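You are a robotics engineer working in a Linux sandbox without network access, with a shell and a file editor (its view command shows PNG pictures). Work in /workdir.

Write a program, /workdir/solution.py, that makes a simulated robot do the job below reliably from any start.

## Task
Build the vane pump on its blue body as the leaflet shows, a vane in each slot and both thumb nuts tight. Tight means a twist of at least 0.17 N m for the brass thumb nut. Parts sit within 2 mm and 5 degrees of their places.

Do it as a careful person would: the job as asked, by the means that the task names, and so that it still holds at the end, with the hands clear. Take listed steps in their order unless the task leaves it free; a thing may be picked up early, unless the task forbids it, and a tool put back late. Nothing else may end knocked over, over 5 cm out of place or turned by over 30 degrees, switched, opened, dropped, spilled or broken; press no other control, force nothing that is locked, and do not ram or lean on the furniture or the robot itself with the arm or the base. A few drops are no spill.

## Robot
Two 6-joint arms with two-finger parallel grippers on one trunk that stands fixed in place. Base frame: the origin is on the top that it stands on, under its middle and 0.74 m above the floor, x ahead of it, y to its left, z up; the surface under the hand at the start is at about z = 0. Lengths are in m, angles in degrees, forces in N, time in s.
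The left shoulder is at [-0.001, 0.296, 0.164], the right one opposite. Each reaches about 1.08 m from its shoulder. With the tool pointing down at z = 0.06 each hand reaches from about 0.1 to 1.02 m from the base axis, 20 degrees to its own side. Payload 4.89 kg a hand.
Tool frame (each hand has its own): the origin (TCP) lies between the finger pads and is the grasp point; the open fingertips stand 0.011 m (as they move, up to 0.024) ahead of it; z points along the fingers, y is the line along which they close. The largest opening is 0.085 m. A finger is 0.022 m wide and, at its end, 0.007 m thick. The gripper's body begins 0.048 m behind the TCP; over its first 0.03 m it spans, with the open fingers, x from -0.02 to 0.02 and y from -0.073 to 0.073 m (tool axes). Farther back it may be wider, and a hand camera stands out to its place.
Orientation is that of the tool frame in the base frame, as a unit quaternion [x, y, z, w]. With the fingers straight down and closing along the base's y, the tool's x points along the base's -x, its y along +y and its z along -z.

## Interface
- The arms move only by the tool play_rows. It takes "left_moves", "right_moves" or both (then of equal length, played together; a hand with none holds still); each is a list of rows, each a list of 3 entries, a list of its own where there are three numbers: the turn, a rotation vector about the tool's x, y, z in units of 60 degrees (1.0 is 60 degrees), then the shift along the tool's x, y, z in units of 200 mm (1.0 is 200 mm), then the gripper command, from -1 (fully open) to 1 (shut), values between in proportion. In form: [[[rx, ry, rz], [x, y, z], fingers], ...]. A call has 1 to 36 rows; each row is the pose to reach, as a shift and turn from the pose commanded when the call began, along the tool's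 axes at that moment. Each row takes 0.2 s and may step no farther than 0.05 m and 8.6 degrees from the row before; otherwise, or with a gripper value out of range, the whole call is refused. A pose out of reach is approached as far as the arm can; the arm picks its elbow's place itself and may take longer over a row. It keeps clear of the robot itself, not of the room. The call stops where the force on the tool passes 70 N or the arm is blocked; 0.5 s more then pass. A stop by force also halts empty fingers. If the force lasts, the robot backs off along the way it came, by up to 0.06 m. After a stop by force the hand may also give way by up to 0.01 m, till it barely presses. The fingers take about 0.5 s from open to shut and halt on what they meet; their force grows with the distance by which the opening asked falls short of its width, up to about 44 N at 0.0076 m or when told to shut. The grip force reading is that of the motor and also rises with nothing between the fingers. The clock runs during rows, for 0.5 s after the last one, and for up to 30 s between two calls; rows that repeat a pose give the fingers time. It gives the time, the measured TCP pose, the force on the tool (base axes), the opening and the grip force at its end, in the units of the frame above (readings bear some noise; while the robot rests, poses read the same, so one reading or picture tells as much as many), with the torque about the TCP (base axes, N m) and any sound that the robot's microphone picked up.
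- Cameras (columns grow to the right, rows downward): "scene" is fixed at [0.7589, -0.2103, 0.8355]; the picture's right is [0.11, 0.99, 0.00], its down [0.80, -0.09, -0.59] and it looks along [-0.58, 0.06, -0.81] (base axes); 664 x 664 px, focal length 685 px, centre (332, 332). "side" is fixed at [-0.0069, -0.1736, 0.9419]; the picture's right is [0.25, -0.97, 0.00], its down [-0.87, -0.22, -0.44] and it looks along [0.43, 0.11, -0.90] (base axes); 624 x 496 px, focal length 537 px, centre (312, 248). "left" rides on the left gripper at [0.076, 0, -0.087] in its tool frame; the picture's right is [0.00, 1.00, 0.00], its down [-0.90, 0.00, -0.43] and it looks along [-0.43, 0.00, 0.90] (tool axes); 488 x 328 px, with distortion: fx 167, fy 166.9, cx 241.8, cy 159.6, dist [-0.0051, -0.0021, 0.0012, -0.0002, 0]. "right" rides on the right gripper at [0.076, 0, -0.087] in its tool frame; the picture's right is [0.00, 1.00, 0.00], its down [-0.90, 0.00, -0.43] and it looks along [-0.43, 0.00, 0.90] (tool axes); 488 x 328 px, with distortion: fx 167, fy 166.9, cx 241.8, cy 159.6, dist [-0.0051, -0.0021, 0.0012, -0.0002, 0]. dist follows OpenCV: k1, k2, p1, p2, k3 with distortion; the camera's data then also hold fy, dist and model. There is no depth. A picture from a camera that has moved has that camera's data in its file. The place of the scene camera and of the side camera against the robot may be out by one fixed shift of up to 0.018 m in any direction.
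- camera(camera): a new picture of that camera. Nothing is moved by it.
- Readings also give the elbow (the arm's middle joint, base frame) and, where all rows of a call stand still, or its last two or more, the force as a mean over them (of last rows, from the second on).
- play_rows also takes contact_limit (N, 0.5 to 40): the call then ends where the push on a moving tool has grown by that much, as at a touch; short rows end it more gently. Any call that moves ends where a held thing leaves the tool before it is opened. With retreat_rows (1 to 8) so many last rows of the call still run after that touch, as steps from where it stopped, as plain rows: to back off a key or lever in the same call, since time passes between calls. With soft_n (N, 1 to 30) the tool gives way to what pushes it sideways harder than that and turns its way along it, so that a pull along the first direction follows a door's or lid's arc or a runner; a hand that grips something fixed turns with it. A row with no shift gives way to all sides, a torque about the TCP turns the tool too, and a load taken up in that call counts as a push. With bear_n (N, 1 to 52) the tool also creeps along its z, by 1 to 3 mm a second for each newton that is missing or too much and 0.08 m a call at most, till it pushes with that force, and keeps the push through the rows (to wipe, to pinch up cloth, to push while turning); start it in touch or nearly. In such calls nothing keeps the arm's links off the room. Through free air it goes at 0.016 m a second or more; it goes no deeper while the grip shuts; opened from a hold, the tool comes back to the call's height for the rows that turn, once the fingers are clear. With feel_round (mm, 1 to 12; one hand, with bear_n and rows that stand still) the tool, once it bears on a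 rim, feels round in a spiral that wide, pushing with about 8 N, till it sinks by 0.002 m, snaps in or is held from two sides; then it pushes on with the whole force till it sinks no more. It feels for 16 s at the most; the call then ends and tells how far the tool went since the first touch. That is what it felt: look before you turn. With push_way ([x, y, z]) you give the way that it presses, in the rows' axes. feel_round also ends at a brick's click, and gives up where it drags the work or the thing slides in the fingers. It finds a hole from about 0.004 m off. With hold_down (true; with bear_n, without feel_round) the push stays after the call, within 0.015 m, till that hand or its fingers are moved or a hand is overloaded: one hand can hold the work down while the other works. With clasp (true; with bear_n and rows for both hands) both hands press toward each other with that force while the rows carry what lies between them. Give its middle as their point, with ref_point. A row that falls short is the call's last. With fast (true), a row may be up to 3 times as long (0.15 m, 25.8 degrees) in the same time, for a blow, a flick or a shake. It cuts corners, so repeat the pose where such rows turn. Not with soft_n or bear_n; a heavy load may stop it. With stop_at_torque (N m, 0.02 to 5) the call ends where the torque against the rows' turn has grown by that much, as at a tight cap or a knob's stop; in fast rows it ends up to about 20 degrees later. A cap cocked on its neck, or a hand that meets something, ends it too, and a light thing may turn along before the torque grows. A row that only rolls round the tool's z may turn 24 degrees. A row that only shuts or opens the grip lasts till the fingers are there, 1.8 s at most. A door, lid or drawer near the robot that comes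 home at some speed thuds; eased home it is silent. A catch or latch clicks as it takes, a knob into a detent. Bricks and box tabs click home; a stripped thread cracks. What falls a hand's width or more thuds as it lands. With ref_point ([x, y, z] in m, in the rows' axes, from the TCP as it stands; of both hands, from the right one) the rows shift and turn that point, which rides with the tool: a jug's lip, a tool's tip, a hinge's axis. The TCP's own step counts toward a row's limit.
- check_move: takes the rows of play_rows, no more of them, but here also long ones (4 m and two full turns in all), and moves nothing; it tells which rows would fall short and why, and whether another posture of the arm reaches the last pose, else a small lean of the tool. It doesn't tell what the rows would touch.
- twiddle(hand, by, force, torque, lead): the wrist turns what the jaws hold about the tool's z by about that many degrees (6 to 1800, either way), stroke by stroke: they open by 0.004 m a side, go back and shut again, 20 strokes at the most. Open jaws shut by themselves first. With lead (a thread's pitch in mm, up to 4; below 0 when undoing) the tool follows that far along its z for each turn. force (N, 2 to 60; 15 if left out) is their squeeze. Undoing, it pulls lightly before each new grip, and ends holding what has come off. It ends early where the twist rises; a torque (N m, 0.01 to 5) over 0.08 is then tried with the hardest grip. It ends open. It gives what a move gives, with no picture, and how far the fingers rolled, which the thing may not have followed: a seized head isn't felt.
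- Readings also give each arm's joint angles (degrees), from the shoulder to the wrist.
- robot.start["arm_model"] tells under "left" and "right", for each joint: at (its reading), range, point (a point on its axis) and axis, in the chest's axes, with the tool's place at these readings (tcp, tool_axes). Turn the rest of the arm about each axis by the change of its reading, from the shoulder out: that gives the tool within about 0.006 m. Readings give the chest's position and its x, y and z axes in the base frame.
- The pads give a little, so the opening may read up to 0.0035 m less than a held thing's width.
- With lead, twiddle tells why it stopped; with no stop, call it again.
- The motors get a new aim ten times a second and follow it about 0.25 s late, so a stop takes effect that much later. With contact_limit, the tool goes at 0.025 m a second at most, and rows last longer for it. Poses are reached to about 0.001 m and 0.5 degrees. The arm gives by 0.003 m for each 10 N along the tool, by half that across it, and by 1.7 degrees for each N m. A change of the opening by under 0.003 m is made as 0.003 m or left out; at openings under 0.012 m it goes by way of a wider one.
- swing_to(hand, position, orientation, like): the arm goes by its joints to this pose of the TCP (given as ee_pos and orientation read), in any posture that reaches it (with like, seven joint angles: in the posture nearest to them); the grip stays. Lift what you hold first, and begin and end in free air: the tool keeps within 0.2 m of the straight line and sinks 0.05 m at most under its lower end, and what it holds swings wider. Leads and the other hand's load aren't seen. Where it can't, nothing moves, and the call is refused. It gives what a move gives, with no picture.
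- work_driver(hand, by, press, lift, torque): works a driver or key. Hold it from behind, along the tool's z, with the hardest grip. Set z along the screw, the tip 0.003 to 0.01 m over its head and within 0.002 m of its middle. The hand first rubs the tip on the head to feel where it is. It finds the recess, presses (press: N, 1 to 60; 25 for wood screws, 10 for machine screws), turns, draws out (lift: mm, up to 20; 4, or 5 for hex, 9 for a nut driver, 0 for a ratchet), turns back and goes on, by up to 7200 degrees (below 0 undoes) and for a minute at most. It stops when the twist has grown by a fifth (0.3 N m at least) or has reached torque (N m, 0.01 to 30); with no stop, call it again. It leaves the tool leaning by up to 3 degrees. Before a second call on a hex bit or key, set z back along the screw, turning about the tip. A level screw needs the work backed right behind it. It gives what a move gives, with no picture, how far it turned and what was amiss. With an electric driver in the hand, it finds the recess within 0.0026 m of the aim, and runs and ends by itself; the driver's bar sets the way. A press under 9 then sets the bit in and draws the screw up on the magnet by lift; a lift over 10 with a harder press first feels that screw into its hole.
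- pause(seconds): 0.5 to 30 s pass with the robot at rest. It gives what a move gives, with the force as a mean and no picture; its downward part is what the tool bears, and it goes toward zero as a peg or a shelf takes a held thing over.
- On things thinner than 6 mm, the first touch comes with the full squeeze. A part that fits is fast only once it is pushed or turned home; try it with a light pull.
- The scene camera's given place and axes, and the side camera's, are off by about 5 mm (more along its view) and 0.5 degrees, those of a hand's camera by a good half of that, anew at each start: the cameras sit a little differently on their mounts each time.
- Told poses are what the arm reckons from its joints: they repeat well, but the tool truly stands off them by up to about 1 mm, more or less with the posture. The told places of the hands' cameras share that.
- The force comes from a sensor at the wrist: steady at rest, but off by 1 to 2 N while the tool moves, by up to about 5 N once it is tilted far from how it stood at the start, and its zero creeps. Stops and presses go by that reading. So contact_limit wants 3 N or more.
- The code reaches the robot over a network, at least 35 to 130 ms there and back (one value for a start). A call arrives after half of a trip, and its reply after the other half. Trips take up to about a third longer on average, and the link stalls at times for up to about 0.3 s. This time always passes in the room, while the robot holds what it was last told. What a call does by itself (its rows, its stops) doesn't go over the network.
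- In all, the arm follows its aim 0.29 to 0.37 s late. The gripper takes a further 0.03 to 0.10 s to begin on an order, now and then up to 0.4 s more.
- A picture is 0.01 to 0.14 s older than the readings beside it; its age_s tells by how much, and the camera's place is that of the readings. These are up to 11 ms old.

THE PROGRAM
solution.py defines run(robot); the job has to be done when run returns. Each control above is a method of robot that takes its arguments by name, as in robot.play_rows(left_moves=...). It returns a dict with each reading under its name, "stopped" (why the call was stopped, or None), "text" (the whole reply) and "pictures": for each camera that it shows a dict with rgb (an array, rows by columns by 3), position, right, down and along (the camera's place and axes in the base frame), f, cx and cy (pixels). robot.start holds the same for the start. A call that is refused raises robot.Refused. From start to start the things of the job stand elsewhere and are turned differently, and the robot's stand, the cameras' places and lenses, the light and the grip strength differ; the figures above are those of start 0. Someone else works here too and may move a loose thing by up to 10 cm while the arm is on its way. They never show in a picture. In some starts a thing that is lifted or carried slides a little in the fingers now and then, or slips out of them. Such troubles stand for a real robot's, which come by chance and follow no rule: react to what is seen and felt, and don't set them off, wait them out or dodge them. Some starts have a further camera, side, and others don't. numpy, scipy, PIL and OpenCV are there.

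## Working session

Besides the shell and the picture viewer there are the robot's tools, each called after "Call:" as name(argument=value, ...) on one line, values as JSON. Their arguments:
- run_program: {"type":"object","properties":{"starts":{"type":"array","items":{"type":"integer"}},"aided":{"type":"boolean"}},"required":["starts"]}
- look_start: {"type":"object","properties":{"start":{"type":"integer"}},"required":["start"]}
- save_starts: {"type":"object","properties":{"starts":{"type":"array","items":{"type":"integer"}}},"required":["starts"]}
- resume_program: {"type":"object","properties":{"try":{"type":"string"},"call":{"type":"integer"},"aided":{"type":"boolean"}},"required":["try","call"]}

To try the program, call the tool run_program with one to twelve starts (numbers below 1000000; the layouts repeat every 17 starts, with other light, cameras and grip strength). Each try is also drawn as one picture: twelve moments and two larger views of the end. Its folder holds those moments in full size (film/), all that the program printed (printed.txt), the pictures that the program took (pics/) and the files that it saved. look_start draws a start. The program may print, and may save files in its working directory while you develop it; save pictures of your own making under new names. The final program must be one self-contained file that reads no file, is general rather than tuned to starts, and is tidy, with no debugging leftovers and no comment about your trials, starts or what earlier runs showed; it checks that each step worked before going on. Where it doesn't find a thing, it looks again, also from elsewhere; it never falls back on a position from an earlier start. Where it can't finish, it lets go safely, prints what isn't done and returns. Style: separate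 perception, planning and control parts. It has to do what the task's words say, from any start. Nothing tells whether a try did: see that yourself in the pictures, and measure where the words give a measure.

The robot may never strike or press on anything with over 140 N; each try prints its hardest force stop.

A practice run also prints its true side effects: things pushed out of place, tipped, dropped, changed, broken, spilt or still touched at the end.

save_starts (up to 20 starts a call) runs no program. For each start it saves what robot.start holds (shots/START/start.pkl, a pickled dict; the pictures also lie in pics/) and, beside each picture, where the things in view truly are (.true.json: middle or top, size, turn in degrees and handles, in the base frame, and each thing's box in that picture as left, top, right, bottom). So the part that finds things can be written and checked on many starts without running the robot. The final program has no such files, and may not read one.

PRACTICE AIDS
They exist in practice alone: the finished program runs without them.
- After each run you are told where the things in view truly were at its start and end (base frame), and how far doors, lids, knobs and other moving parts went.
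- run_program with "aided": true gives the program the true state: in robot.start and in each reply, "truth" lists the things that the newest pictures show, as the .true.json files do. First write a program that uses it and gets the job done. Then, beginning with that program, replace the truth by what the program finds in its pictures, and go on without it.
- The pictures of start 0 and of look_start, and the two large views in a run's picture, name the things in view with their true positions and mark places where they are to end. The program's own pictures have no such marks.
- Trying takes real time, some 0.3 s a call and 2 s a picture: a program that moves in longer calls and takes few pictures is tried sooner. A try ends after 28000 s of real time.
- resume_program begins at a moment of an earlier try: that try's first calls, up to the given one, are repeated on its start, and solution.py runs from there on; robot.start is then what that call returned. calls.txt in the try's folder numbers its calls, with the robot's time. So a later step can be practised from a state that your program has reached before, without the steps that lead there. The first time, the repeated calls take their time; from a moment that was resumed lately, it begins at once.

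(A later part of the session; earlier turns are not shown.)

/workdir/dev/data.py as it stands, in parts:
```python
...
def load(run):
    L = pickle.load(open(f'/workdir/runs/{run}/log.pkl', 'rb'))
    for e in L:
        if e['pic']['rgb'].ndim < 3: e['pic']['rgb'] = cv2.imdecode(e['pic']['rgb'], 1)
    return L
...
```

```bash
cd /workdir/dev; cat p4_planning.py
```

```text
# ====================================================================================== PLANNING

CLEAR_HEIGHT = 116.0
LOOK_HEIGHT, TRAVEL_HEIGHT, SURVEY_HEIGHT = 136.0, 150.0, 200.0
SHUT_TIPS = 23.5
FRONT_LIMIT = 400.0


@dataclass(frozen=True, eq=False)
class Kind:
    """How a sort of part is gripped and seated."""
    name: str
    solid: Solid
    width: float
    grip_height: float
    grip_yaws: tuple
    symmetry: int
    spread: tuple
    room: float = 16.0
    drop: int = 0

    @property
    def thin(self):
        return self.width < 15

    def grasp(self, yaw, lean):
        """The tool's pose in the part's frame."""
        return pose(z=self.grip_height, yaw=yaw, pitch=lean) @ pose(z=fingertips(self.width)) @ DOWN

    @property
    def opening(self):
        return min(self.width + self.room, FULL_OPENING)


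ALL_ROUND = tuple(range(0, 360, 30))
DOWELS = Kind("dowel", DOWEL, 7.8, 34.0, ALL_ROUND, 0, ROUND)
SHAFTS = Kind("shaft", SHAFT, 12.0, 76.0, ALL_ROUND, 60, (10, 10, 0, 0, 0, 2))
RINGS = Kind("cam ring", RING, 80.0, 12.0, (155, 335, 72.5, 252.5, 145, 325, 165, 345), 360, FLAT)
ROTORS = Kind("rotor", ROTOR, 53.4, 18.0, ALL_ROUND[1::2], 60, FLAT, drop=16)
VANES = Kind("vane", VANE, 4.9, 16.0, (0, 180), 180, (10, 10, 0, 0, 0, 2), room=12.0, drop=19)
COVERS = Kind("cover", COVER, 27.5, 13.0, ALL_ROUND, 360, FLAT, room=20.0)
NUTS = Kind("thumb nut", NUT, 21.4, 9.0, ALL_ROUND, 0, ROUND)


@dataclass(frozen=True, eq=False)
class Step:
    """One part to fit, in the body's frame: its seat, the height at which its foot first meets the pump,
    the height from which on it is guided, and the spot on its top that tells whether it is home."""
    name: str
    kind: Kind
    seat: np.ndarray
    entry: float
    guided: float
    spot: tuple


def leaflet_steps():
    steps = [Step(f"dowel {n + 1}", DOWELS, pose(*hole, DOWEL_FOOT), BODY_TOP, BODY_TOP - 3, (0, 0, 48))
             for n, hole in enumerate(DOWEL_HOLES)]
    steps += [Step("shaft", SHAFTS, pose(z=SHAFT_FOOT), BODY_TOP, BODY_TOP - 15, (0, 0, 96)),
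              Step("cam ring", RINGS, pose(z=BODY_TOP), STUD_TOP, BODY_TOP + 4, (*polar(35, 252), 26)),
              Step("rotor", ROTORS, pose(z=BODY_TOP), SHAFT_FOOT + 96, RING_TOP - 6, (*polar(28, 90), 26))]
    steps += [Step(f"vane {n + 1}", VANES, pose(*polar(VANE_CIRCLE, 60 * n), BODY_TOP, 60 * n), RING_TOP, RING_TOP - 5,
                   (7, 0, 26)) for n in range(6)]
    steps += [Step("cover", COVERS, pose(z=RING_TOP), SHAFT_FOOT + 96, RING_TOP + 3, (*polar(30, 252), 9))]
    steps += [Step(f"thumb nut {n + 1}", NUTS, pose(*stud, COVER_TOP), STUD_TOP, STUD_TOP - 1.5, (0, 0, 21))
              for n, stud in enumerate(STUDS)]
    return steps


@functools.lru_cache(maxsize=None)
def gripper_shape(opening):
    """The gripper's corners, and the planes of its convex pieces."""
    pieces = gripper_hulls(opening) + [CAMERA_HOUSING]
    return np.vstack(pieces), [np.unique(ConvexHull(piece).equations.round(6), axis=0) for piece in pieces]


def clearance(tool, opening, obstacles):
    """About how far the gripper stays from the bench and from these (solid, pose) pairs."""
    corners, hulls = gripper_shape(round(opening))
    corners = transform(tool, corners)
    gap = corners[:, 2].min()
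    for solid, place in obstacles:
        if length((place_of(place) - place_of(tool))[:2]) < solid.radius + 180:
            points = transform(inverse(tool) @ place, solid.points)
            gap = min(gap, solid.distance(transform(inverse(place), corners)).min(),
                      *((points @ planes[:, :3].T + planes[:, 3]).max(1).min() for planes in hulls))
    return float(gap)


def awkwardness(hand, tool):
    """Lower for an easy wrist, and for a hand that keeps back from what stands at the bench's far side."""
    front = transform(tool, gripper_shape(40)[0])[:, 0].max()
    return abs(hand.twist(tool)) / 60 + max(0.0, front - FRONT_LIMIT) / 15


def grasps(hand, kind, place, obstacles, leans):
    """The grasps of a part that touch nothing known, the easiest first."""
    found = []
    for yaw, lean in itertools.product(kind.grip_yaws, leans):
        grasp = kind.grasp(yaw, lean)
        if hand.may_reach(place @ grasp) and clearance(place @ grasp, kind.opening, [(kind.solid, place)]) > 1.5:
            gap = clearance(place @ grasp, kind.opening, obstacles)
            if gap > 1.5:
                found.append((awkwardness(hand, place @ grasp) + max(0.0, 7 - gap) + abs(lean), grasp))
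    return [grasp for _, grasp in sorted(found, key=lambda option: option[0])]


def seatings(hand, kind, seat, grasp, pump):
    """The turns of a seat at which the hand has room to let go, each with the height that the part is then above it."""
    turned = [seat @ pose(yaw=yaw) for yaw in range(0, 360, kind.symmetry or 30)]
    for place in sorted(turned, key=lambda place: awkwardness(hand, place @ grasp)):
        if hand.may_reach(place @ grasp):
            for height in range(kind.drop + 1):
                tool = shifted(place, z=height) @ grasp
                if min(clearance(tool, opening, pump) for opening in (kind.width, kind.opening)) > 1.5:
                    yield inverse(seat) @ place, height
                    break


@dataclass
class Plan:
    """A hand, its pose in the part's frame, the seat's turn, and the height above the seat at which it lets go."""
    hand: Hand
    grasp: np.ndarray
    turn: np.ndarray
    drop: float


def carrying_height(tool, place):
    """The tool's height at which the foot of the part that it holds passes over everything."""
    return max(TRAVEL_HEIGHT, CLEAR_HEIGHT + tool[2, 3] - place[2, 3])


def plan_transfer(hand, kind, place, seat, obstacles, leans):
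    """A grasp with which this hand can both take the part and seat it, or None."""
    for grasp in grasps(hand, kind, place, obstacles, leans)[:16]:
        height = carrying_height(place @ grasp, place)
        ways = list(itertools.islice(seatings(hand, kind, seat, grasp, obstacles), 3))
        if ways and hand.reaches(at_height(place @ grasp, height), shifted(place @ grasp, z=-2)):
            for turn, drop in ways:
                tool = shifted(seat @ turn, z=drop) @ grasp
                if hand.reaches(at_height(tool, height), tool):
                    return Plan(hand, grasp, turn, drop)
    return None


def plan_touch(hand, spot, obstacles):
    """The tool's pose with the shut fingertips on this spot, or None."""
    options = []
    for yaw, lean in itertools.product(range(0, 360, 15), (0, 8, 16)):
        tool = pose(*spot, yaw, lean) @ pose(z=SHUT_TIPS) @ DOWN
        if hand.may_reach(tool):
            gap = clearance(shifted(tool, z=5 + lean / 4), 0, obstacles)
            if gap > 1.5:
                options.append((awkwardness(hand, tool) + max(0.0, 4 - gap) + lean, tool))
    tools = [tool for _, tool in sorted(options, key=lambda option: option[0])]
    return next((tool for tool in tools[:40] if hand.reaches(at_height(tool, TRAVEL_HEIGHT), tool)), None)


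def viewpoints(hand, spot, height, yaws=ALL_ROUND):
    """The poses within reach from which the hand's camera sees this spot on the bench, the easiest first."""
    options = [(awkwardness(hand, tool) + abs(ahead - 50) / 20, tool) for yaw in yaws for ahead in (50, -10, 110)
               for tool in [tool_pose(*(spot + polar(ahead, yaw)), height, yaw)] if hand.may_reach(tool)]
    return (tool for _, tool in sorted(options, key=lambda option: option[0])[:8] if hand.reaches(tool))


def calibration_poses(hand, spot):
    """Poses round a spot with the wrist turned three ways, which show where the camera sits on the tool."""
    for twist, ahead in ((-110, 0), (-110, 60), (0, 60), (0, 0), (110, 0), (110, 60)):
        yaw = hand.heading(tool_pose(*spot, 0, 0)) + twist
        away = spot + polar(ahead, yaw) - hand.base
        tool = tool_pose(*(hand.base + away * max(1.0, 260 / length(away))), LOOK_HEIGHT, yaw)
        if hand.reaches(tool):
            yield tool


def free_spots(hands, body, near, obstacles):
    """Spots on the bench near the pump with room for a part and the hand, the nearest to a place first."""
    spots = [np.array([x, body[1, 3] + y]) for x in range(180, 401, 40) for y in range(-280, 281, 40)]
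    spots = [spot for spot in spots if all(290 < length(spot - hand.base) < 860 for hand in hands)
             and all(solid.distance(transform(inverse(place), [[*spot, 3]]))[0] > 55 for solid, place in obstacles)]
    return sorted(spots, key=lambda spot: length(spot - near))
```

```bash
cd /workdir/dev; cat p5_job.py
```

```text
# ====================================================================================== THE JOB

LEANS = [(0,), (-8, 8, -16, 16), (-24, 24, -32, 32, -40, 40, -48, 48)]
THREAD_PITCH, NUT_TORQUE, NUT_TIGHT = 1.25, 0.3, 0.19


class Lost(Trouble):
    """A part isn't where it was thought to be."""


@dataclass(eq=False)
class Part:
    """A part on the bench; slot is its pose in the holder while it stands there."""
    kind: Kind
    place: np.ndarray
    slot: np.ndarray = None


class Bench:
    """What is known of where things are. Each hand has its own pose of the body."""

    def __init__(self):
        self.bodies = {}
        self.holder = None
        self.parts = []
        self.fitted = {}

    def pump(self):
        return [(BODY, ORIGIN)] + list(self.fitted.values())

    def kit(self):
        return [(HOLDER, ORIGIN)] + [(part.kind.solid, part.slot) for part in self.parts if part.slot is not None]

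    def set_holder(self, place):
        self.holder = place
        for part in self.parts:
            if part.slot is not None:
                part.place = place @ part.slot

    def loose(self, but=()):
        things = [(part.kind.solid, part.place) for part in self.parts if part not in but and part.place is not None]
        return things + ([] if self.holder is None or HOLDER in but else [(HOLDER, self.holder)])

    def things(self, hand, but=()):
        return [(solid, self.bodies[hand] @ place) for solid, place in self.pump()] + self.loose(but)


class Job:
    def __init__(self, robot):
        self.hands = [Hand(robot, "left"), Hand(robot, "right")]
        self.hand = self.hands[0]
        self.bench = Bench()
        self.steps = leaflet_steps()
        self.done = []

    @property
    def body(self):
        return self.bench.bodies[self.hand]

    def things(self, *but):
        return self.bench.things(self.hand, but)

    def use(self, hand):
        for other in self.hands:
            if other is not hand:
                other.park()
        hand.unpark()
        self.hand = hand

    # ---- finding things

    def look_over(self, spot, height, yaws=ALL_ROUND):
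        tool = next(viewpoints(self.hand, spot, height, yaws), None)
        if tool is None:
            return []
        self.hand.set_opening(FULL_OPENING)
        self.hand.travel(tool, TRAVEL_HEIGHT)
        return [self.hand.look()]

    def sweep(self, x, ys, height):
        return [view for y in ys for view in self.look_over(np.array([x, y]), height, (-90, 90))]

    def calibrate(self, guess):
        hand, views = self.hand, []
        for tool in calibration_poses(hand, place_of(guess)[:2]):
            hand.move(tool) if views else hand.travel(tool, TRAVEL_HEIGHT)
            views.append(hand.look())
        if len(views) < 4:
            return
        guess = search_poses([(BODY, ORIGIN)], views[2], place_of(guess), 30, yaw_of(guess) + np.arange(-4, 5, 2), 1)[0][1]
        fit = fit_pose([(BODY, ORIGIN)], guess, views, reaches=(5, 4, 3) + WIDE, calibrate=True)
        hand.mount.calibrated = True
        fit = fit_pose([(BODY, ORIGIN)], fit.pose, views, reaches=NARROW, calibrate=True)
        dev("calibrated", hand.side, len(views), show(fit.pose), round(fit.score, 2), hand.mount.error.round(4))  # DEV
        if fit.score > 0.45:
            self.bench.bodies[hand] = fit.pose

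    def survey(self):
        bench = self.bench
        for hand in sorted(self.hands, key=lambda hand: -hand.tool[1, 3] * hand.outward):
            hand.park()
        self.use(self.hands[0])
        views = self.sweep(290, range(850, -451, -130), SURVEY_HEIGHT)
        body = find_poses([(BODY, ORIGIN)], views, 360)[0]
        self.calibrate(body.pose)
        views = [view for view in views if abs(view.middle[1] - self.body[1, 3]) < 500]
        bench.parts = [Part(kind, None, slot) for kind, slots in
                       ((DOWELS, HOLDER_DOWELS), (SHAFTS, [HOLDER_SHAFT]), (VANES, HOLDER_VANES)) for slot in slots]
        bench.parts += [Part(kind, None) for kind in (ROTORS, COVERS, RINGS, NUTS, NUTS)]
        fit = find_poses(bench.kit(), views, 360, FLAT, self.things())[0]
        dev("kit", show(fit.pose), round(fit.score, 2))  # DEV
        bench.set_holder(fit.pose)
        for part in bench.parts:
            if part.place is None:
                self.pick_out(part, views)
        for hand in self.hands[1:]:
            if hand.may_reach(hand.upright(*place_of(body.pose))):
                guess = self.body
                self.use(hand)
                self.calibrate(guess)
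        self.hands.sort(key=lambda hand: hand not in bench.bodies)
        self.use(self.hand if self.hand in bench.bodies else self.hands[0])

    def pick_out(self, part, views):
        kind = part.kind
        fits = find_poses([(kind.solid, ORIGIN)], views, kind.symmetry, kind.spread, self.things(part), 8)
        fits = [fit for fit in fits if length(place_of(fit.pose) - place_of(self.body)) < 520]
        dev("found", kind.name, [(place_of(f.pose)[:2].round(), round(f.score, 2)) for f in fits[:3]])  # DEV
        if fits and fits[0].score > (0.65 if kind is NUTS else 0.42):
            part.place, part.slot = fits[0].pose, None
            return True
        return False

    def search(self, part):
        spot = place_of(part.place if part.place is not None else self.body)[:2]
        for offsets, height in (([(0, 0)], 180), ([(0, -120), (0, 120)], 180)):
            views = [view for offset in offsets for view in self.look_over(spot + offset, height)]
            if part.slot is not None:
                self.bench.holder = None
                fit = find_poses(self.bench.kit(), views, 360)[0]
                dev("kit", show(fit.pose), round(fit.score, 2))  # DEV
                self.bench.set_holder(fit.pose)
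                if fit.score > 0.4:
                    return
            elif self.pick_out(part, views):
                return
        raise Trouble(f"the {part.kind.name} wasn't found")

    def locate(self, part):
        """Looks at a part from the hand's place and corrects its pose."""
        view, bench = self.hand.look(), self.bench
        if part.slot is not None:
            standing = [other for other in bench.parts if other.slot is not None]
            fit = fit_pose(bench.kit(), bench.holder, [view], FLAT, self.things(HOLDER, *standing))
            if fit.score > 0.35:
                bench.set_holder(fit.pose)
        else:
            fit = fit_pose([(part.kind.solid, ORIGIN)], part.place, [view], part.kind.spread, self.things(part))
            if fit.score > 0.35:
                part.place = fit.pose
        dev("  located", view.index, show(part.place), round(fit.score, 2), round(fit.seen), true_note(part.kind, part.place))  # DEV
        if fit.score <= 0.35:
            raise Lost(f"the {part.kind.name} isn't at its place")

    # ---- moving a part

    def plan(self, step, part, leans):
        for hand in sorted(self.bench.bodies, key=lambda hand: hand is not self.hand):
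            things = self.bench.things(hand, [part])
            if hand is self.hand or grasps(hand, part.kind, part.place, things, leans):
                self.use(hand)
                plan = plan_transfer(hand, part.kind, part.place, self.body @ step.seat, things, leans)
                if plan:
                    dev("  plan", hand.side, "grasp", show(plan.grasp @ DOWN), "turn", round(yaw_of(plan.turn)), "drop", plan.drop)  # DEV
                    return plan
        return None

    def take(self, part, plan):
        hand, kind = self.hand, part.kind
        hand.set_opening(kind.opening)
        hand.travel(at_height(part.place @ plan.grasp, LOOK_HEIGHT + 8), TRAVEL_HEIGHT)
        self.locate(part)
        above = kind.solid.height - kind.grip_height + 8
        if above + (part.place @ plan.grasp)[2, 3] < LOOK_HEIGHT - 10:
            if hand.feel(shifted(part.place @ plan.grasp, z=above), limit=7):
                raise Trouble(f"something is in the way above the {kind.name}")
            self.locate(part)
        tool = hand.unturned(part.place @ plan.grasp, np.array([0, 0, SHUT_TIPS]))
        if hand.feel(shifted(tool, z=above - 4), tool, limit=6):
            say(hand, "blocked")  # DEV
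            raise Trouble(f"the fingers met something beside the {kind.name}")
        hand.set_opening(0)
        say(hand, "shut")  # DEV
        if not self.holds(kind):
            raise Lost(f"the {kind.name} isn't between the fingers")
        plan.grasp = centred(kind, inverse(part.place) @ hand.tool)
        self.recheck_grasp(kind, plan, (1, 0.3, 0, 0, 0, 2), [part])
        self.bench.parts.remove(part)
        height = carrying_height(hand.tool, hand.tool @ inverse(plan.grasp))
        hand.rise(16, step=6)
        hand.rise_to(height)

    def holds(self, kind):
        return -3.6 < self.hand.opening - kind.width < 2.0

    def recheck_grasp(self, kind, plan, spread, but=()):
        view = self.hand.look()
        grip = pose(z=kind.grip_height, yaw=tool_yaw(plan.grasp))
        spread = spread[:5] + (spread[5] * bool(kind.spread[5]),)
        start = view.tool @ inverse(plan.grasp) @ grip
        fit = fit_pose([(kind.solid, inverse(grip))], start, [view], spread, self.things(*but))
        dev("  in hand", view.index, show(inverse(start) @ fit.pose), round(fit.score, 2), round(fit.seen), true_note(kind, start @ inverse(grip)))  # DEV
        LOG[view.index]["notes"].append(("held", kind.name, plan.grasp.copy(), self.things(*but) and self.body, dict(self.bench.fitted and {k: v[1] for k, v in self.bench.fitted.items()})))  # DEV
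        if not kind.thin and fit.score > 0.35:
            plan.grasp = grip @ inverse(fit.pose) @ view.tool

    def foot(self, plan):
        return self.hand.tool @ inverse(plan.grasp)

    def insert(self, step, plan):
        hand, kind = self.hand, step.kind
        seat = self.body @ step.seat @ plan.turn

        def tool(height):
            return hand.unturned(at_height(seat, height) @ plan.grasp, place_of(inverse(plan.grasp)))

        above = at_height(seat, 111) @ plan.grasp
        hand.move(at_height(above, hand.aim[2, 3]), above)
        hand.feel(tool(step.entry + 7), limit=6)
        for attempt in range(3):
            if not self.holds(kind):
                raise Lost(f"the {kind.name} has slipped out")
            self.recheck_grasp(kind, plan, (3, 0.3, 3, 0.5, 4, 3))
            refit = fit_pose(self.bench.pump(), self.body, [hand.view], FLAT, [(kind.solid, self.foot(plan))], NARROW)  # DEV
            dev("  pump seen", show(inverse(self.body) @ refit.pose), round(refit.score, 2), round(refit.seen))  # DEV
            touched = hand.feel(tool(step.entry + 2), limit=6)
            dev("  before entry", touched, show(inverse(seat) @ self.foot(plan)))  # DEV
            if kind is DOWELS:
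                hand.bear(20, 3.0)
            else:
                touched = hand.feel(tool(step.entry + 1), tool(seat[2, 3] + (plan.drop or -2)), limit=6, step=3)
            say(hand, f"inserted {touched} foot {show(inverse(seat) @ self.foot(plan))}")  # DEV
            if self.foot(plan)[2, 3] > step.guided:
                hand.look()  # DEV
                hand.bear(10, soft_n=1)
                say(hand, f"borne foot {show(inverse(seat) @ self.foot(plan))}")  # DEV
            if self.foot(plan)[2, 3] > step.guided:
                hand.look()  # DEV
                hand.bear(12, feel_round=3)
                say(hand, f"felt round foot {show(inverse(seat) @ self.foot(plan))}")  # DEV
            if self.foot(plan)[2, 3] <= step.guided:
                return
            hand.rise(step.entry + 7 - self.foot(plan)[2, 3], step=6)
            hand.move(tool(step.entry + 7))
        raise Trouble(f"the {kind.name} doesn't go in")

    def let_go(self, kind):
        hand = self.hand
        hand.set_opening(kind.opening)
        say(hand, "opened")  # DEV
        hand.rise_to(max(LOOK_HEIGHT + 8, hand.aim[2, 3] + 28), step=15)

    def restand(self, part):
        """Stands a part on a free spot from which it can be taken better."""
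        kind = part.kind
        for leans in LEANS:
            for hand in list(self.bench.bodies):
                things = self.bench.things(hand, [part])
                if not grasps(hand, kind, part.place, things, leans):
                    continue
                self.use(hand)
                for spot in free_spots(self.bench.bodies, self.body, place_of(part.place)[:2], things)[:6]:
                    loose_kind = dataclasses.replace(kind, symmetry=30, drop=0)
                    plan = plan_transfer(hand, loose_kind, part.place, pose(*spot), things, leans)
                    if plan:
                        dev("  restand", hand.side, spot, "grasp", show(plan.grasp @ DOWN))  # DEV
                        self.take(part, plan)
                        seat = pose(*spot) @ plan.turn
                        hand.move(at_height(seat @ plan.grasp, hand.aim[2, 3]), shifted(seat, z=40) @ plan.grasp)
                        hand.feel(shifted(seat, z=-1) @ plan.grasp, limit=3.5, step=3)
                        say(hand, f"stood {show(self.foot(plan))}")  # DEV
                        self.bench.parts.insert(0, Part(kind, at_height(self.foot(plan), 0)))
                        self.bench.parts[0].place = pose(*place_of(self.foot(plan))[:2], 0, yaw_of(self.foot(plan)))
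                        self.let_go(kind)
                        return
        raise Trouble(f"the {kind.name} is out of reach")

    # ---- making sure

    def inspect(self, step):
        """Looks at a part in its seat and notes how it sits."""
        solid, place = self.bench.fitted.pop(step)
        view = self.hand.look()
        spread = tuple(min(s, limit) for s, limit in zip(step.kind.spread, (0.5, 0.5, 0, 0, 0, 3)))
        fit = fit_pose([(solid, ORIGIN)], self.body @ place, [view], spread, self.things(), NARROW)
        dev("  inspected", view.index, show(inverse(self.body @ place) @ fit.pose), round(fit.score, 2), round(fit.seen), true_note(step.kind, self.body @ place))  # DEV
        self.bench.fitted[step] = solid, place

    def press_home(self, step):
        """Sets the shut fingertips on a part and presses till it is down; returns how far it stays above its seat."""
        hand = self.hand
        spot = transform(self.body @ step.seat, step.spot)
        tool = plan_touch(hand, spot, self.things())
        if tool is None:
            raise Trouble(f"the {step.name} can't be reached to press it home")
        hand.set_opening(0)
        hand.move(at_height(tool, hand.aim[2, 3]))
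        tool = hand.unturned(tool, np.array([0, 0, SHUT_TIPS]))
        if not hand.feel(shifted(tool, z=16 if step.kind is DOWELS else 3), limit=5):
            hand.bear(6, 1.6)
        say(hand, f"touched proud {hand.tool[2, 3] - tool[2, 3]:.2f}")  # DEV
        for force in (25, 40, 50) if step.kind is DOWELS else (10,):
            if hand.tool[2, 3] - tool[2, 3] > 0.6:
                hand.bear(force)
                say(hand, f"pressed {force} proud {hand.tool[2, 3] - tool[2, 3]:.2f}")  # DEV
        proud = hand.tool[2, 3] - tool[2, 3]
        hand.rise_to(LOOK_HEIGHT + 8)
        return proud

    def tighten(self):
        hand = self.hand
        for _ in range(3):
            stopped = hand.screw(1800, THREAD_PITCH, NUT_TORQUE)
            say(hand, "screwed")  # DEV
            if stopped:
                break
        hand.set_opening(0)
        rest = hand.moment[2]
        for _ in range(4):
            hand.play([hand.aim @ pose(yaw=1.2)] * 3)
            say(hand, "tried")  # DEV
            if hand.moment[2] - rest > 0.22:
                break

    def fit(self, step):
        for attempt in range(5):
            part = next(part for part in self.bench.parts if part.kind is step.kind)
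            dev("==", step.name, attempt)  # DEV
            try:
                if part.place is None:
                    self.search(part)
                plan = self.plan(step, part, LEANS[0]) or self.plan(step, part, LEANS[1])
                if plan is None:
                    self.restand(part)
                    continue
                self.take(part, plan)
                self.insert(step, plan)
                if step.kind is NUTS:
                    self.tighten()
                self.let_go(step.kind)
                self.bench.fitted[step] = step.kind.solid, step.seat @ plan.turn
                proud = self.press_home(step)
                self.hand.set_opening(FULL_OPENING)
                self.inspect(step)
                if proud > 1.6:
                    raise Trouble(f"the {step.name} stands {proud:.1f} mm above its seat")
                return
            except Trouble as trouble:
                say(self.hand, f"TROUBLE {trouble}")  # DEV
                self.hand.look()  # DEV
                dev(TRUTH[0])  # DEV
                if part not in self.bench.parts:
                    self.look_over(place_of(self.hand.tool)[:2], 180)  # DEV
                    dev(TRUTH[0])  # DEV
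                    raise
                self.let_go(step.kind)
                self.search(part)
        raise Trouble(f"the {step.name} couldn't be fitted")


def centred(kind, grasp):
    """The grasp once the shut fingers have brought the part to their middle and in line with their pads."""
    grip = pose(z=kind.grip_height, yaw=180 * round(tool_yaw(grasp) / 180) if kind is VANES else tool_yaw(grasp))
    tool = inverse(grip) @ grasp
    return grip @ pose(tool[0, 3], 0, tool[2, 3], pitch=np.degrees(np.arctan2(-tool[0, 2], -tool[2, 2]))) @ DOWN


def run(robot):
    robot = _Spy(robot)  # DEV
    job = Job(robot)
    try:
        job.survey()
        for step in job.steps:
            job.fit(step)
            job.done.append(step)
    except Trouble as trouble:
        print(f"Stopped: {trouble}. Not done: {', '.join(step.name for step in job.steps if step not in job.done)}.")
    except Exception:  # DEV
        print(traceback.format_exc())  # DEV
    save_log()  # DEV
```

```bash
cd /workdir/dev; cat p2_vision.py; ls /workdir/runs; cat data.py
```

```text
# ====================================================================================== PERCEPTION

def twisted(frame, step):
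    """The frame shifted and turned along its own axes by a step of three shifts (mm) and three turns (rad)."""
    change = np.eye(4)
    change[:3, :3] = Rotation.from_rotvec(step[3:]).as_matrix()
    change[:3, 3] = step[:3]
    return frame @ change


class Mount:
    """Where a hand's camera sits on the tool: as told, and as calibration has corrected it."""

    TOLD = pose(76.35, 0, -86.6) @ pose(pitch=-25.5) @ pose(yaw=90)
    SPREAD = np.r_[[3.0] * 3, np.radians([0.35] * 3)]

    def __init__(self):
        self.error = np.zeros(6)
        self.calibrated = False


class View:
    """One picture with its camera."""

    def __init__(self, picture, mount=None, opening=None):
        self.told = np.eye(4)
        u, _, vt = np.linalg.svd(np.c_[picture["right"], picture["down"], picture["along"]])
        self.told[:3, :3] = u @ vt
        self.told[:3, 3] = np.array(picture["position"]) * 1000
        self.focal = np.array([picture["f"], picture.get("fy", picture["f"])])
        self.centre = np.array([picture["cx"], picture["cy"]])
        self.distortion = np.array(picture.get("dist", np.zeros(5)), float)
        self.mount, self.opening = mount or Mount(), opening
        self.tool = self.told @ inverse(Mount.TOLD)
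        self.rgb = picture["rgb"]
        self.image = cv2.GaussianBlur(self.rgb.astype(np.float32), (0, 0), 0.6)
        slopes = np.linalg.norm(self.image[:, 1:] - self.image[:, :-1], axis=-1)
        self.grain = max(1.5, float(np.median(slopes)))
        self._free = {}

    @property
    def camera(self):
        return twisted(self.told, self.mount.error)

    @property
    def eye(self):
        return place_of(self.camera)

    def pixels(self, local):
        x, y = (local[..., k] / np.maximum(local[..., 2], 1.0) for k in (0, 1))
        k1, k2, p1, p2, k3 = self.distortion
        r2 = np.minimum(x * x + y * y, 5.0)
        radial = 1 + r2 * (k1 + r2 * (k2 + r2 * k3))
        return self.centre + self.focal * np.stack([x * radial + 2 * p1 * x * y + p2 * (r2 + 2 * x * x),
                                                    y * radial + p1 * (r2 + 2 * y * y) + 2 * p2 * x * y], -1)

    def project(self, points):
        return self.pixels(transform(inverse(self.camera), points))

    @property
    def middle(self):
        """The spot on the bench in the middle of what the camera sees past the fingers."""
        ray = self.camera[:3, :3] @ [0, -0.3, 1]
        return (self.eye - ray * self.eye[2] / min(ray[2], -0.5))[:2]

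    def free(self):
        """The mask of the pixels that show the room and not the picture's border or the hand itself."""
        known = self.mount.calibrated
        if known not in self._free:
            covered = np.zeros(self.rgb.shape[:2], np.uint8)
            if self.opening is not None:
                for hull in gripper_hulls(self.opening):
                    corners = self.project(transform(self.tool, hull)).astype(np.float32)
                    cv2.fillConvexPoly(covered, np.round(cv2.convexHull(corners)).astype(np.int32), 1)
            covered[[0, -1]] = covered[:, [0, -1]] = 1
            self._free[known] = cv2.dilate(covered, np.ones((3, 3), np.uint8), iterations=2 if known else 7) == 0
        return self._free[known]

    def shows(self, uv):
        height, width = self.rgb.shape[:2]
        column, row = (np.clip(np.round(uv[..., k]), 0, size - 1).astype(int) for k, size in enumerate((width, height)))
        return self.free()[row, column]

    def colours(self, uv, interpolation=cv2.INTER_LINEAR):
        uv = np.asarray(uv, np.float32)
        return cv2.remap(self.image, uv[..., 0], uv[..., 1], interpolation, borderMode=cv2.BORDER_REPLICATE)

    def nearest_edges(self, uv, normals, reach):
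        """Along each normal, the offset and the strength of the clearest edge within reach (pixels)."""
        offsets = np.arange(-reach - 1, reach + 1.01, 0.25)
        line = uv[:, None] + offsets[:, None] * normals[:, None]
        beside = 0.7 * left_of(normals)[:, None]
        one, other = (self.colours(line + side * beside, cv2.INTER_CUBIC) for side in (1, -1))
        profile, offsets = (one + other) / 2, offsets[2:-2]
        slope = np.linalg.norm(profile[:, 4:] - profile[:, :-4], axis=-1)
        askew = np.linalg.norm(one - other, axis=-1)[:, 2:-2] / 1.4
        peaks = (slope[:, 1:-1] >= slope[:, :-2]) & (slope[:, 1:-1] >= slope[:, 2:]) & (slope > 1.5 * askew)[:, 1:-1]
        merit = np.sqrt(slope[:, 1:-1]) * peaks * np.exp(-0.5 * (offsets[1:-1] / reach) ** 2)
        rows, best = np.arange(len(uv)), merit.argmax(1) + 1
        before, at, after = (slope[rows, best + k] for k in (-1, 0, 1))
        fine = np.clip(0.5 * (before - after) / np.minimum(before - 2 * at + after, -1e-6), -1, 1)
        return offsets[best] + 0.25 * fine, at * peaks[rows, best - 1]


@dataclass
class Fit:
    """A pose with the share of the model's edges that the pictures bear out, and how many were in sight."""
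    pose: np.ndarray
    score: float
    seen: float


def visible_edges(pieces, frame, view, others=()):
    """The edges of a group of (solid, pose in the frame) that a view shows, as rows in that frame."""
    eye = transform(inverse(frame), view.eye)
    blockers = list(pieces) + [(solid, inverse(frame) @ place) for solid, place in others]
    found = []
    for index, (solid, place) in enumerate(pieces):
        rows = solid.edges(transform(inverse(place), eye))
        rows[:, :3], rows[:, 3:6] = transform(place, rows[:, :3]), rows[:, 3:6] @ place[:3, :3].T
        rows = rows[view.shows(view.project(transform(frame, rows[:, :3])))]
        for other, (blocker, at) in enumerate(blockers):
            if other != index and len(rows):
                back, margin = inverse(at), -0.15 if other < len(pieces) else 1.0
                rows = rows[~blocker.hides(transform(back, rows[:, :3]), transform(back, eye), margin)]
        found.append(rows)
    return np.vstack(found)


def match_edges(rows, frame, view, reach):
    """For each edge point: its distance from the picture's edge, its weight, and that distance's
    change with the frame's own six motions and with those of the camera."""
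    relative = inverse(view.camera) @ frame
    local = transform(relative, rows[:, :3])
    uv = view.pixels(local)
    along = view.pixels(local + 0.1 * rows[:, 3:6] @ relative[:3, :3].T) - uv
    stretch = np.maximum(np.linalg.norm(along, axis=1), 1e-9)
    normals = left_of(along) / stretch[:, None]
    offset, strength = view.nearest_edges(uv, normals, reach)
    scaled = normals * view.focal / local[:, 2:]
    gradient = np.c_[scaled, -(scaled * local[:, :2]).sum(1) / local[:, 2]]
    own = gradient @ relative[:3, :3]
    weight = rows[:, 6] * np.minimum(1, stretch * 10 * local[:, 2] / view.focal[0])
    clarity = np.clip((strength / view.grain - 1.5) / 5, 0, 1)
    return (offset, weight, clarity, np.c_[own, np.cross(rows[:, :3], own)], -np.c_[gradient, np.cross(local, gradient)])


FLAT = (10.0, 10.0, 0, 0, 0, 10.0)
ROUND = (10.0, 10.0, 0, 0, 0, 0)
WIDE, NARROW = (4, 3, 2, 1.5, 1.2, 1.2), (2, 1.5, 1.2, 1.2)


def fit_pose(pieces, frame, views, spread=FLAT, others=(), reaches=WIDE, calibrate=False):
    """Moves the frame until the model's edges lie on those of the pictures.

    spread tells how far the frame may be off along and about its own axes; 0 holds that motion fixed.
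    With calibrate, the mount of the views' camera is fitted along with it.
    """
    mount = views[0].mount
    sigma = np.r_[spread[:3], np.radians(spread[3:]), Mount.SPREAD * calibrate]
    free = sigma > 0
    moved = np.zeros(6)
    for count, reach in enumerate(reaches + (1.2,)):
        if count % 3 == 0:
            edges = [(visible_edges(pieces, frame, view, others), view) for view in views]
        matches = [match_edges(rows, frame, view, reach) for rows, view in edges if len(rows)]
        if not matches:
            return Fit(frame, 0.0, 0.0)
        offset, weight, clarity, by_frame, by_camera = (np.concatenate(part) for part in zip(*matches))
        if count == len(reaches):
            break
        jacobian = np.c_[by_frame, by_camera][:, free]
        stiffness, away, step = 1 / sigma[free] ** 2, np.r_[moved, mount.error][free], np.zeros(free.sum())
        for _ in range(4):
            trust = weight * clarity / (1 + ((offset - jacobian @ step) / max(0.35, reach / 3)) ** 2)
            step = np.linalg.solve((jacobian.T * trust) @ jacobian + np.diag(stiffness),
                                   (jacobian.T * trust) @ offset - stiffness * away)
        full = np.zeros(12)
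        full[free] = step
        frame, moved, mount.error = twisted(frame, full[:6]), moved + full[:6], mount.error + full[6:]
    agreement = np.minimum(1, 2.5 * clarity) * np.exp(-0.5 * (offset / 0.6) ** 2)
    return Fit(frame, float(weight @ agreement / weight.sum()), float(weight.sum()))


def direction_field(view, xs, ys, height):
    """The picture laid out on a level plane, as edge directions (doubled angles) and the mask of what is seen."""
    grid = np.stack([*np.meshgrid(xs, ys), np.full((len(ys), len(xs)), height)], -1)
    uv = view.project(grid)
    seen = view.shows(uv)
    flat = view.colours(uv)
    gradient = cv2.Sobel(flat, cv2.CV_32F, 1, 0) / 8 + 1j * cv2.Sobel(flat, cv2.CV_32F, 0, 1) / 8
    density = np.maximum(*(np.linalg.norm(np.gradient(uv, axis=k), axis=-1) for k in (0, 1)))
    floor = (3.0 * view.grain * np.minimum(density, 1.5)) ** 2
    return (gradient ** 2).sum(-1) / ((abs(gradient) ** 2).sum(-1) + floor) * seen, seen


def rims_from_above(pieces):
    """The level edges of a group of solids on the bench, seen from high above."""
    rows = []
    for solid, place in pieces:
        own = solid.edges(transform(inverse(place), [0, 0, 3000.0]))
        rows.append(np.c_[transform(place, own[:, :3]), own[:, 3:6] @ place[:3, :3].T, own[:, 6]])
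    rows = np.vstack(rows)
    return rows[(abs(rows[:, 5]) < 0.5) & (rows[:, 2] > 1.0)]


def search_poses(pieces, view, centre, half, yaws, count):
    """The likeliest poses of a group of solids on the bench within a square, by matching edge directions."""
    rows = rims_from_above(pieces)
    radius = np.linalg.norm(rows[:, :2], axis=1).max()
    cell = float(np.clip(1.1 * view.eye[2] / view.focal[0], 0.9, 2.0))
    size = fft.next_fast_len(int(2 * (half + radius) / cell))
    xs, ys = (centre[k] + (np.arange(size) - size // 2) * cell for k in (0, 1))
    levels = np.round(rows[:, 2] / 4)
    spectra = {}
    for level in np.unique(levels):
        directions, seen = direction_field(view, xs, ys, rows[levels == level, 2].mean())
        blurred = cv2.GaussianBlur(np.dstack([directions.real, directions.imag]).astype(np.float32), (0, 0), 0.7)
        spectra[level] = fft.fft2(blurred[..., 0] + 1j * blurred[..., 1])
    best, best_yaw = np.full((size, size), -1.0), np.zeros((size, size))
    for yaw in yaws:
        turn = np.exp(1j * np.radians(yaw))
        spots = (rows[:, 0] + 1j * rows[:, 1]) * turn / cell
        normals = 1j * (rows[:, 3] + 1j * rows[:, 4]) * turn
        total = 0
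        for level, spectrum in spectra.items():
            template, own = np.zeros((size, size), np.complex64), levels == level
            np.add.at(template, (np.round(spots.imag[own]).astype(int), np.round(spots.real[own]).astype(int)),
                      (normals ** 2 * rows[:, 6])[own])
            total = total + spectrum * np.conj(fft.fft2(template))
        score = fft.ifft2(total).real / rows[:, 6].sum()
        best_yaw[score > best], best = yaw, np.maximum(best, score)
    best[abs(ys - centre[1]) > half] = best[:, abs(xs - centre[0]) > half] = -1
    poses = []
    for _ in range(count):
        row, column = np.unravel_index(best.argmax(), best.shape)
        poses.append((float(best[row, column]), pose(xs[column], ys[row], 0, best_yaw[row, column])))
        best[np.hypot(xs - xs[column], (ys - ys[row])[:, None]) < max(8.0, radius / 3)] = -1
    return poses


def covers(solid, place, spot):
    """Whether a solid takes up this spot on the bench."""
    return solid.distance(transform(inverse(place), [place_of(spot) + [0, 0, 3]]))[0] < 3


def find_poses(pieces, views, period, spread=FLAT, others=(), count=3):
    """Fits of a group of solids that looks the same after a turn by period, the best first and no two alike."""
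    reach = max(solid.radius + length(place_of(place)) for solid, place in pieces)
    yaws = np.arange(0, period, np.clip(300 / reach, 4, 10)) if period else [0]
    outline = rims_from_above(pieces)[:, 6].sum()
    guesses = [(merit, guess, view) for view in views
               for merit, guess in search_poses(pieces, view, view.middle, 0.9 * view.eye[2], yaws, count)
               if not any(covers(solid, place, guess) for solid, place in others)]
    fits = []
    for _, guess, view in sorted(guesses, key=lambda found: -found[0])[:6 * count]:
        fit = fit_pose(pieces, guess, [view], spread, others)
        fits.append(Fit(fit.pose, fit.score * min(1.0, fit.seen / (0.8 * outline)), fit.seen))
    fits.sort(key=lambda fit: -fit.score)
    return [fit for n, fit in enumerate(fits)
            if all(length(place_of(fit.pose) - place_of(better.pose)) > 18 for better in fits[:n])]
002_start0
003_start0
004_start0
005_start0
006_start0
007_start0
008_start0
009_start0
010_start0
011_start0
012_start0
013_start0
014_start0
015_start0
016_start0
017_start0
018_start0
018_start3
019_start1
019_start2
019_start3
019_start4
019_start5
019_start6
019_start7
019_start8
020_start10
020_start11
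020_start12
020_start13
020_start14
020_start15
020_start16
020_start9
021_start1
021_start2
022_start1
023_start1
024_start1
024_start2
import sys, pickle, glob, cv2, numpy as np
sys.path.insert(0, '/workdir/dev')
def load(run):
    L = pickle.load(open(f'/workdir/runs/{run}/log.pkl', 'rb'))
    for e in L:
        if e['pic']['rgb'].ndim < 3: e['pic']['rgb'] = cv2.imdecode(e['pic']['rgb'], 1)
    return L
SURVEY = {0: '018_start0', **{s: f'019_start{s}' for s in range(1, 9)}, **{s: f'020_start{s}' for s in range(9, 17)}}
```

```bash
cd /workdir/runs; for d in 024*; do echo $d; cut -c1-260 $d/dev.txt | grep -v "^\[{"; done; ls /workdir/start0 /workdir/start0/pics; ls /workdir/dev
```

```text
024_start1
calibrated left 6 [290.04 -44.42   0.  ] [-89.92   0.     0.  ] 0.79 [ 3.2565  1.8527  2.8767 -0.0037  0.0056 -0.0035]
kit [ 312.82 -204.12    0.  ] [-96.01   0.     0.  ] 0.77
found rotor [(array([181., 240.]), 0.9), (array([ 252., -518.]), 0.4), (array([ 347., -518.]), 0.37)]
found cover [(array([410., 155.]), 0.82), (array([274.,  77.]), 0.36), (array([ 550., -177.]), 0.29)]
found cam ring [(array([278.,  83.]), 0.8), (array([274., 103.]), 0.28), (array([ 333., -437.]), 0.26)]
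found thumb nut [(array([ 243., -322.]), 0.93), (array([ 465., -132.]), 0.92), (array([ 345., -436.]), 0.47)]
found thumb nut [(array([ 243., -322.]), 0.95), (array([ 465., -132.]), 0.92), (array([ 345., -436.]), 0.47)]
calibrated right 6 [289.15 -46.2    0.  ] [-90.02   0.     0.  ] 0.78 [ 3.4188 -1.4474  2.4338 -0.0028  0.0043  0.001 ]
== dowel 1 0
  plan right grasp [ 0.    0.   58.47] [150.  -0.   0.] turn -30 drop 0
  located 25 [ 356.35 -162.88    5.  ] [-96.01   0.     0.  ] 0.64 458 T d=[0.7 0.9 0. ] yaw=0 tilt=0
  located 26 [ 356.4  -162.53    5.  ] [-95.94   0.     0.  ] 0.62 446 T d=[0.6 0.5 0. ] yaw=-0 tilt=0
  161.7 r shut: p=[ 356.19 -162.47   63.97] yaw=54.00 F=[-0.1 -0.3  0.6] M=[ 0.03  0.   -0.01] w=8.0 g=29.8 
  in hand 27 [-0.21  0.02  0.  ] [0. 0. 0.] 0.38 8 T d=[0.8 1.3 0.1] yaw=-0 tilt=0
  in hand 28 [0.86 0.04 0.49] [0.   0.45 0.08] 0.67 14 T d=[0.4 1.2 0. ] yaw=-0 tilt=0
  pump seen [-0.14 -0.08  0.  ] [0.11 0.   0.  ] 0.73 394
  before entry False [-0.64  0.12 16.52] [0.2  0.18 0.1 ]
  176.2 r     bearing 20: p=[333.77 -29.27  91.19] yaw=30.13 F=[-0.9  0.5 19.2] M=[-0.06 -0.02  0.  ] w=8.0 g=30.4 
  178.1 r inserted False foot [-2.23  1.03  6.23] [0.2  0.58 0.19]: p=[333.47 -29.67  91.19] yaw=30.13 F=[1.8 2.9 2.1] M=[ 0.11 -0.17  0.  ] w=8.0 g=30.0 
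  179.6 r opened: p=[333.47 -29.67  91.19] yaw=30.13 F=[-0.5 -0.1  0.6] M=[ 0.01 -0.07  0.  ] w=23.6 g=0.0 
  189.0 r     bearing 6: p=[332.17 -30.37 105.59] yaw=44.92 F=[-1.3 -0.1  6.9] M=[-0.09 -0.09  0.01] w=0.0 g=20.3 
  190.9 r touched proud 8.19: p=[332.17 -30.37 105.69] yaw=44.92 F=[-0.2  0.6  1.3] M=[-0.09 -0.01  0.02] w=0.0 g=20.1 
  193.6 r     bearing 25: p=[333.97 -28.77 104.29] yaw=44.92 F=[ 0.3 -1.3 24.9] M=[-0.03 -0.01  0.02] w=0.0 g=20.4 
  195.5 r pressed 25 proud 6.99: p=[331.77 -30.67 104.49] yaw=44.92 F=[-0.1 -0.2  1.1] M=[0.04 0.02 0.  ] w=0.0 g=20.2 
  198.2 r     bearing 40: p=[333.17 -29.57 103.29] yaw=45.03 F=[-6.4 -3.4 40.2] M=[-0.13 -0.01  0.06] w=0.0 g=19.9 
  200.1 r pressed 40 proud 6.29: p=[332.07 -30.77 103.79] yaw=44.92 F=[-0.3 -0.4  1.3] M=[ 0.07 -0.05  0.  ] w=0.0 g=20.8 
  202.8 r     bearing 50: p=[332.07 -29.77 102.69] yaw=45.13 F=[-11.5  -6.2  48.6] M=[-0.11  0.06  0.09] w=0.0 g=20.0 
  204.6 r pressed 50 proud 5.69: p=[331.77 -29.87 103.19] yaw=44.92 F=[-0.2 -0.4  0.6] M=[0.04 0.   0.  ] w=0.0 g=20.1 
  inspected 29 [0.05 0.17 0.  ] [-0.  0.  0.] 0.53 26 T d=[2.  2.6 6. ] yaw=0 tilt=5
  207.4 r TROUBLE the dowel 1 stands 5.7 mm above its seat: p=[331.74 -30.22 144.24] yaw=44.87 F=[-0.3  0.2  0.3] M=[-0.04 -0.04 -0.02] w=85.2 g=0.0 
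024_start2
calibrated left 6 [290.87 154.94   0.  ] [-89.96   0.     0.  ] 0.79 [ 0.9805  0.235   1.4228 -0.0039  0.0038 -0.0022]
kit [216.92  11.5    0.  ] [-94.   0.   0.] 0.71
found rotor [(array([244., 383.]), 0.9), (array([ 253., -315.]), 0.41), (array([ 348., -315.]), 0.35)]
found cover [(array([395., 312.]), 0.82), (array([ 47., 153.]), 0.35), (array([ 74., 168.]), 0.33)]
found cam ring [(array([ 60., 159.]), 0.83), (array([ 90., 151.]), 0.29), (array([243., 384.]), 0.29)]
found thumb nut [(array([384., 196.]), 0.95), (array([435., -53.]), 0.92), (array([ 348., -239.]), 0.52)]
found thumb nut [(array([384., 196.]), 0.98), (array([435., -53.]), 0.92), (array([ 348., -239.]), 0.52)]
calibrated right 6 [289.47 155.01   0.  ] [-90.2   0.    0. ] 0.73 [ 1.4361  0.2866  2.4141  0.0064 -0.0003  0.0048]
== dowel 1 0
  plan right grasp [ 0.    0.   58.47] [150.  -0.   0.] turn 0 drop 0
  located 25 [258.92  56.06   5.  ] [-94.15   0.     0.  ] 0.61 458 T d=[ 0.1 -0.1  0. ] yaw=0 tilt=0
  located 26 [258.68  56.5    5.  ] [-94.08   0.     0.  ] 0.61 445 T d=[ 0.3 -0.5  0. ] yaw=0 tilt=0
  168.2 r shut: p=[258.45  56.44  63.87] yaw=55.95 F=[ 0.1 -0.6  0.6] M=[ 0.08  0.   -0.01] w=7.9 g=31.9 
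  in hand 27 [-0.17  0.02  0.  ] [0. 0. 0.] 0.4 6 T d=[ 0.4 -0.9  0.2] yaw=0 tilt=0
  in hand 28 [-0.22  0.   -0.52] [ 0.   -0.86  0.  ] 0.43 13 T d=[ 0.3 -0.5  0. ] yaw=0 tilt=0
  pump seen [-0.23  0.09  0.  ] [-0.1  0.   0. ] 0.76 386
  before entry False [ 0.1   0.57 15.96] [ 0.17 -0.24  0.27]
  183.0 r     bearing 20: p=[333.18 171.54  91.73] yaw=60.00 F=[-0.2 -0.3 19.4] M=[0.03 0.03 0.01] w=7.9 g=32.1 
  184.9 r inserted False foot [-1.16  0.64  6.66] [0.17 0.21 0.14]: p=[332.78 171.24  91.53] yaw=60.00 F=[1.6 2.8 0.5] M=[ 0.15 -0.13  0.01] w=7.9 g=31.5 
  186.1 r opened: p=[332.38 170.74  91.13] yaw=60.00 F=[ 0.1 -0.2  0.4] M=[ 0.03  0.   -0.01] w=23.6 g=0.0 
  195.3 r     bearing 6: p=[332.08 170.54 106.33] yaw=60.00 F=[-0.6 -1.4  7.2] M=[0.04 0.04 0.01] w=0.0 g=21.5 
  197.3 r touched proud 8.83: p=[332.28 169.64 106.33] yaw=60.00 F=[ 0.  -0.2  0.9] M=[0.05 0.   0.  ] w=0.0 g=26.0 
  200.1 r     bearing 25: p=[333.28 172.24 104.63] yaw=60.00 F=[-1.   0.  24.2] M=[0.15 0.03 0.01] w=0.0 g=21.9 
  202.0 r pressed 25 proud 7.53: p=[332.08 170.44 105.03] yaw=60.00 F=[ 0.  -0.2  0.7] M=[0.01 0.02 0.  ] w=0.0 g=21.7 
  204.8 r     bearing 40: p=[332.78 172.24 103.63] yaw=59.90 F=[-1.9 -1.6 38.6] M=[ 0.06  0.13 -0.02] w=0.0 g=21.8 
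  206.7 r pressed 40 proud 6.43: p=[332.18 169.74 103.93] yaw=60.00 F=[ 0.5 -0.2  0.5] M=[ 0.05  0.04 -0.02] w=0.0 g=25.4 
  209.5 r     bearing 50: p=[332.48 171.34 102.83] yaw=59.85 F=[-5.4 -8.9 50.7] M=[-0.09  0.24 -0.07] w=0.0 g=21.4 
  211.4 r pressed 50 proud 5.83: p=[331.68 169.64 103.33] yaw=60.00 F=[ 0.4 -0.2  0.7] M=[ 0.03  0.06 -0.03] w=0.0 g=25.8 
  inspected 29 [-0.07 -0.17  0.  ] [-0.  0.  0.] 0.29 26 T d=[0.6 1.5 5. ] yaw=0 tilt=4
  214.3 r TROUBLE the dowel 1 stands 5.8 mm above its seat: p=[332.19 169.96 143.58] yaw=59.93 F=[0.  0.1 0.1] M=[ 0.   -0.01 -0.03] w=85.2 g=0.0 
/workdir/start0:
pics

/workdir/start0/pics:
000_left.json
000_left.png
000_right.json
000_right.png
000_scene.json
000_scene.png
000_side.json
000_side.png
ba.py
base.py
build.py
cam.py
data.py
devlog.py
dm.py
e1.py
e2.py
e3.py
e4.py
e5.py
lay.py
layouts.py
lib.py
m1.py
m2.py
m3.py
mont.py
p1_shapes.py
p2_vision.py
p3_control.py
p4_planning.py
p5_job.py
proto.py
proto2.py
proto3.py
proto4.py
protolib.py
t1.py
t2.py
t3.py
tools.py
v1.py
```

```bash
cd /workdir/runs/024_start1; ls; tail -42 calls.txt | cut -c1-220; cat /workdir/dev/e5.py
```

```text
calls.txt
dev.txt
film
film.png
log.pkl
pics
printed.txt
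solution.py
84 147.0 s check_move
85 148.3 s play_rows
86 148.4 s camera
87 148.9 s check_move
88 149.0 s check_move
89 150.3 s play_rows
90 154.2 s play_rows
91 154.2 s camera
92 158.3 s play_rows
93 158.4 s camera
94 160.6 s play_rows
95 161.7 s play_rows
96 161.8 s camera
97 163.3 s play_rows
98 165.0 s play_rows
99 166.9 s play_rows
100 171.0 s play_rows
101 171.1 s camera
102 172.5 s play_rows
103 176.2 s play_rows
104 178.1 s play_rows
105 179.6 s play_rows
106 181.3 s play_rows
107 181.6 s check_move
108 182.7 s play_rows
109 184.2 s play_rows
110 186.7 s play_rows
111 189.0 s play_rows
112 190.9 s play_rows
113 193.6 s play_rows
114 195.5 s play_rows
115 198.2 s play_rows
116 200.1 s play_rows
117 202.8 s play_rows
118 204.6 s play_rows
119 205.9 s play_rows
120 207.4 s play_rows
121 207.5 s camera
122 207.7 s camera
123 207.8 s check_move
124 210.5 s play_rows
125 210.6 s camera


def run(robot):
    robot = _Spy(robot)
    R = Hand(robot, "right")
    R.mount.error = np.array([3.2972, -1.5251, 2.4618, -0.0038, 0.0045, 0.0019]); R.mount.calibrated = True
    body = pose(289.2, -46.13, 0, -90.07)
    for x, y, yaw in [(331, -30, 30), (331, -30, 120), (331, -30, 200), (331, -30, 30), (331, -30, -60), (250, -60, -60), (250, -60, 30), (250, -60, 120), (400, -200, 120), (400, -200, 30), (300, 200, 30), (300, 200, 120)]:
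        R.move(tool_pose(x, y, 140, yaw))
        told = R.told.copy()
        v = R.look()
        f = fit_pose([(BODY, ORIGIN)], body, [v], (3, 3, 0, 0, 0, 1), (), NARROW)
        seen = body @ inverse(f.pose) @ v.tool
        dev(x, y, yaw, "cam-told world", (place_of(v.tool) - place_of(told)).round(2), "tool", place_of(inverse(told) @ v.tool).round(2), turn_of(inverse(told) @ v.tool).round(2), "seen-cam", (place_of(seen) - place_of(v.tool)).round(2), round(f.score, 2))
    save_log()
```

```bash
cd /workdir; python - <<'E'
import pickle,glob
f=sorted(glob.glob('shots/*/start.pkl'))[0]
s=pickle.load(open(f,'rb'))
import pprint
pprint.pprint(s['arm_model']['right'],width=200)
print(s.keys())
E
```

```text
{'at': [-20.3, -20.25, 0.0, 109.53, 89.35, 90.01, -20.27],
 'axis': [[0.0, 0.0, 1.0], [0.3469, 0.9379, 0.0], [0.0, 0.0, 0.0], [0.3469, 0.9379, 0.0], [-0.3469, -0.9379, 0.0], [-0.9379, 0.3469, -0.0013], [0.0012, -0.0006, -1.0]],
 'point': [[0.06, -0.42, 0.0], [0.1079, -0.2906, 0.0], [0.1079, -0.2906, 0.0], [-0.0755, -0.3624, 0.3988], [0.2921, -0.4984, 0.4037], [0.3362, -0.3793, 0.4037], [0.4301, -0.414, 0.3038]],
 'range': [[-170.0, 170.0], [-95.0, 112.0], [0.0, 0.0], [2.0, 164.0], [-66.0, 273.0], [-170.0, 170.0], [-175.0, 175.0]],
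 'slides': [False, False, False, False, False, False, False],
 'tcp': [0.4302, -0.4141, 0.1618],
 'tool_axes': [[-1.0, 0.0005, -0.0012], [0.0005, 1.0, -0.0006], [0.0012, -0.0006, -1.0]]}
dict_keys(['stopped', 'text', 'time_s', 'left_ee_pos', 'left_orientation', 'left_wrist_force', 'left_moment', 'left_opening', 'left_finger_force', 'left_joint angles', 'left_elbow', 'right_ee_pos', 'right_orientation', 'right_wrist_force', 'right_moment', 'right_opening', 'right_finger_force', 'right_joint angles', 'right_elbow', 'chest position', 'chest axes', 'pictures', 'arm_model'])
```

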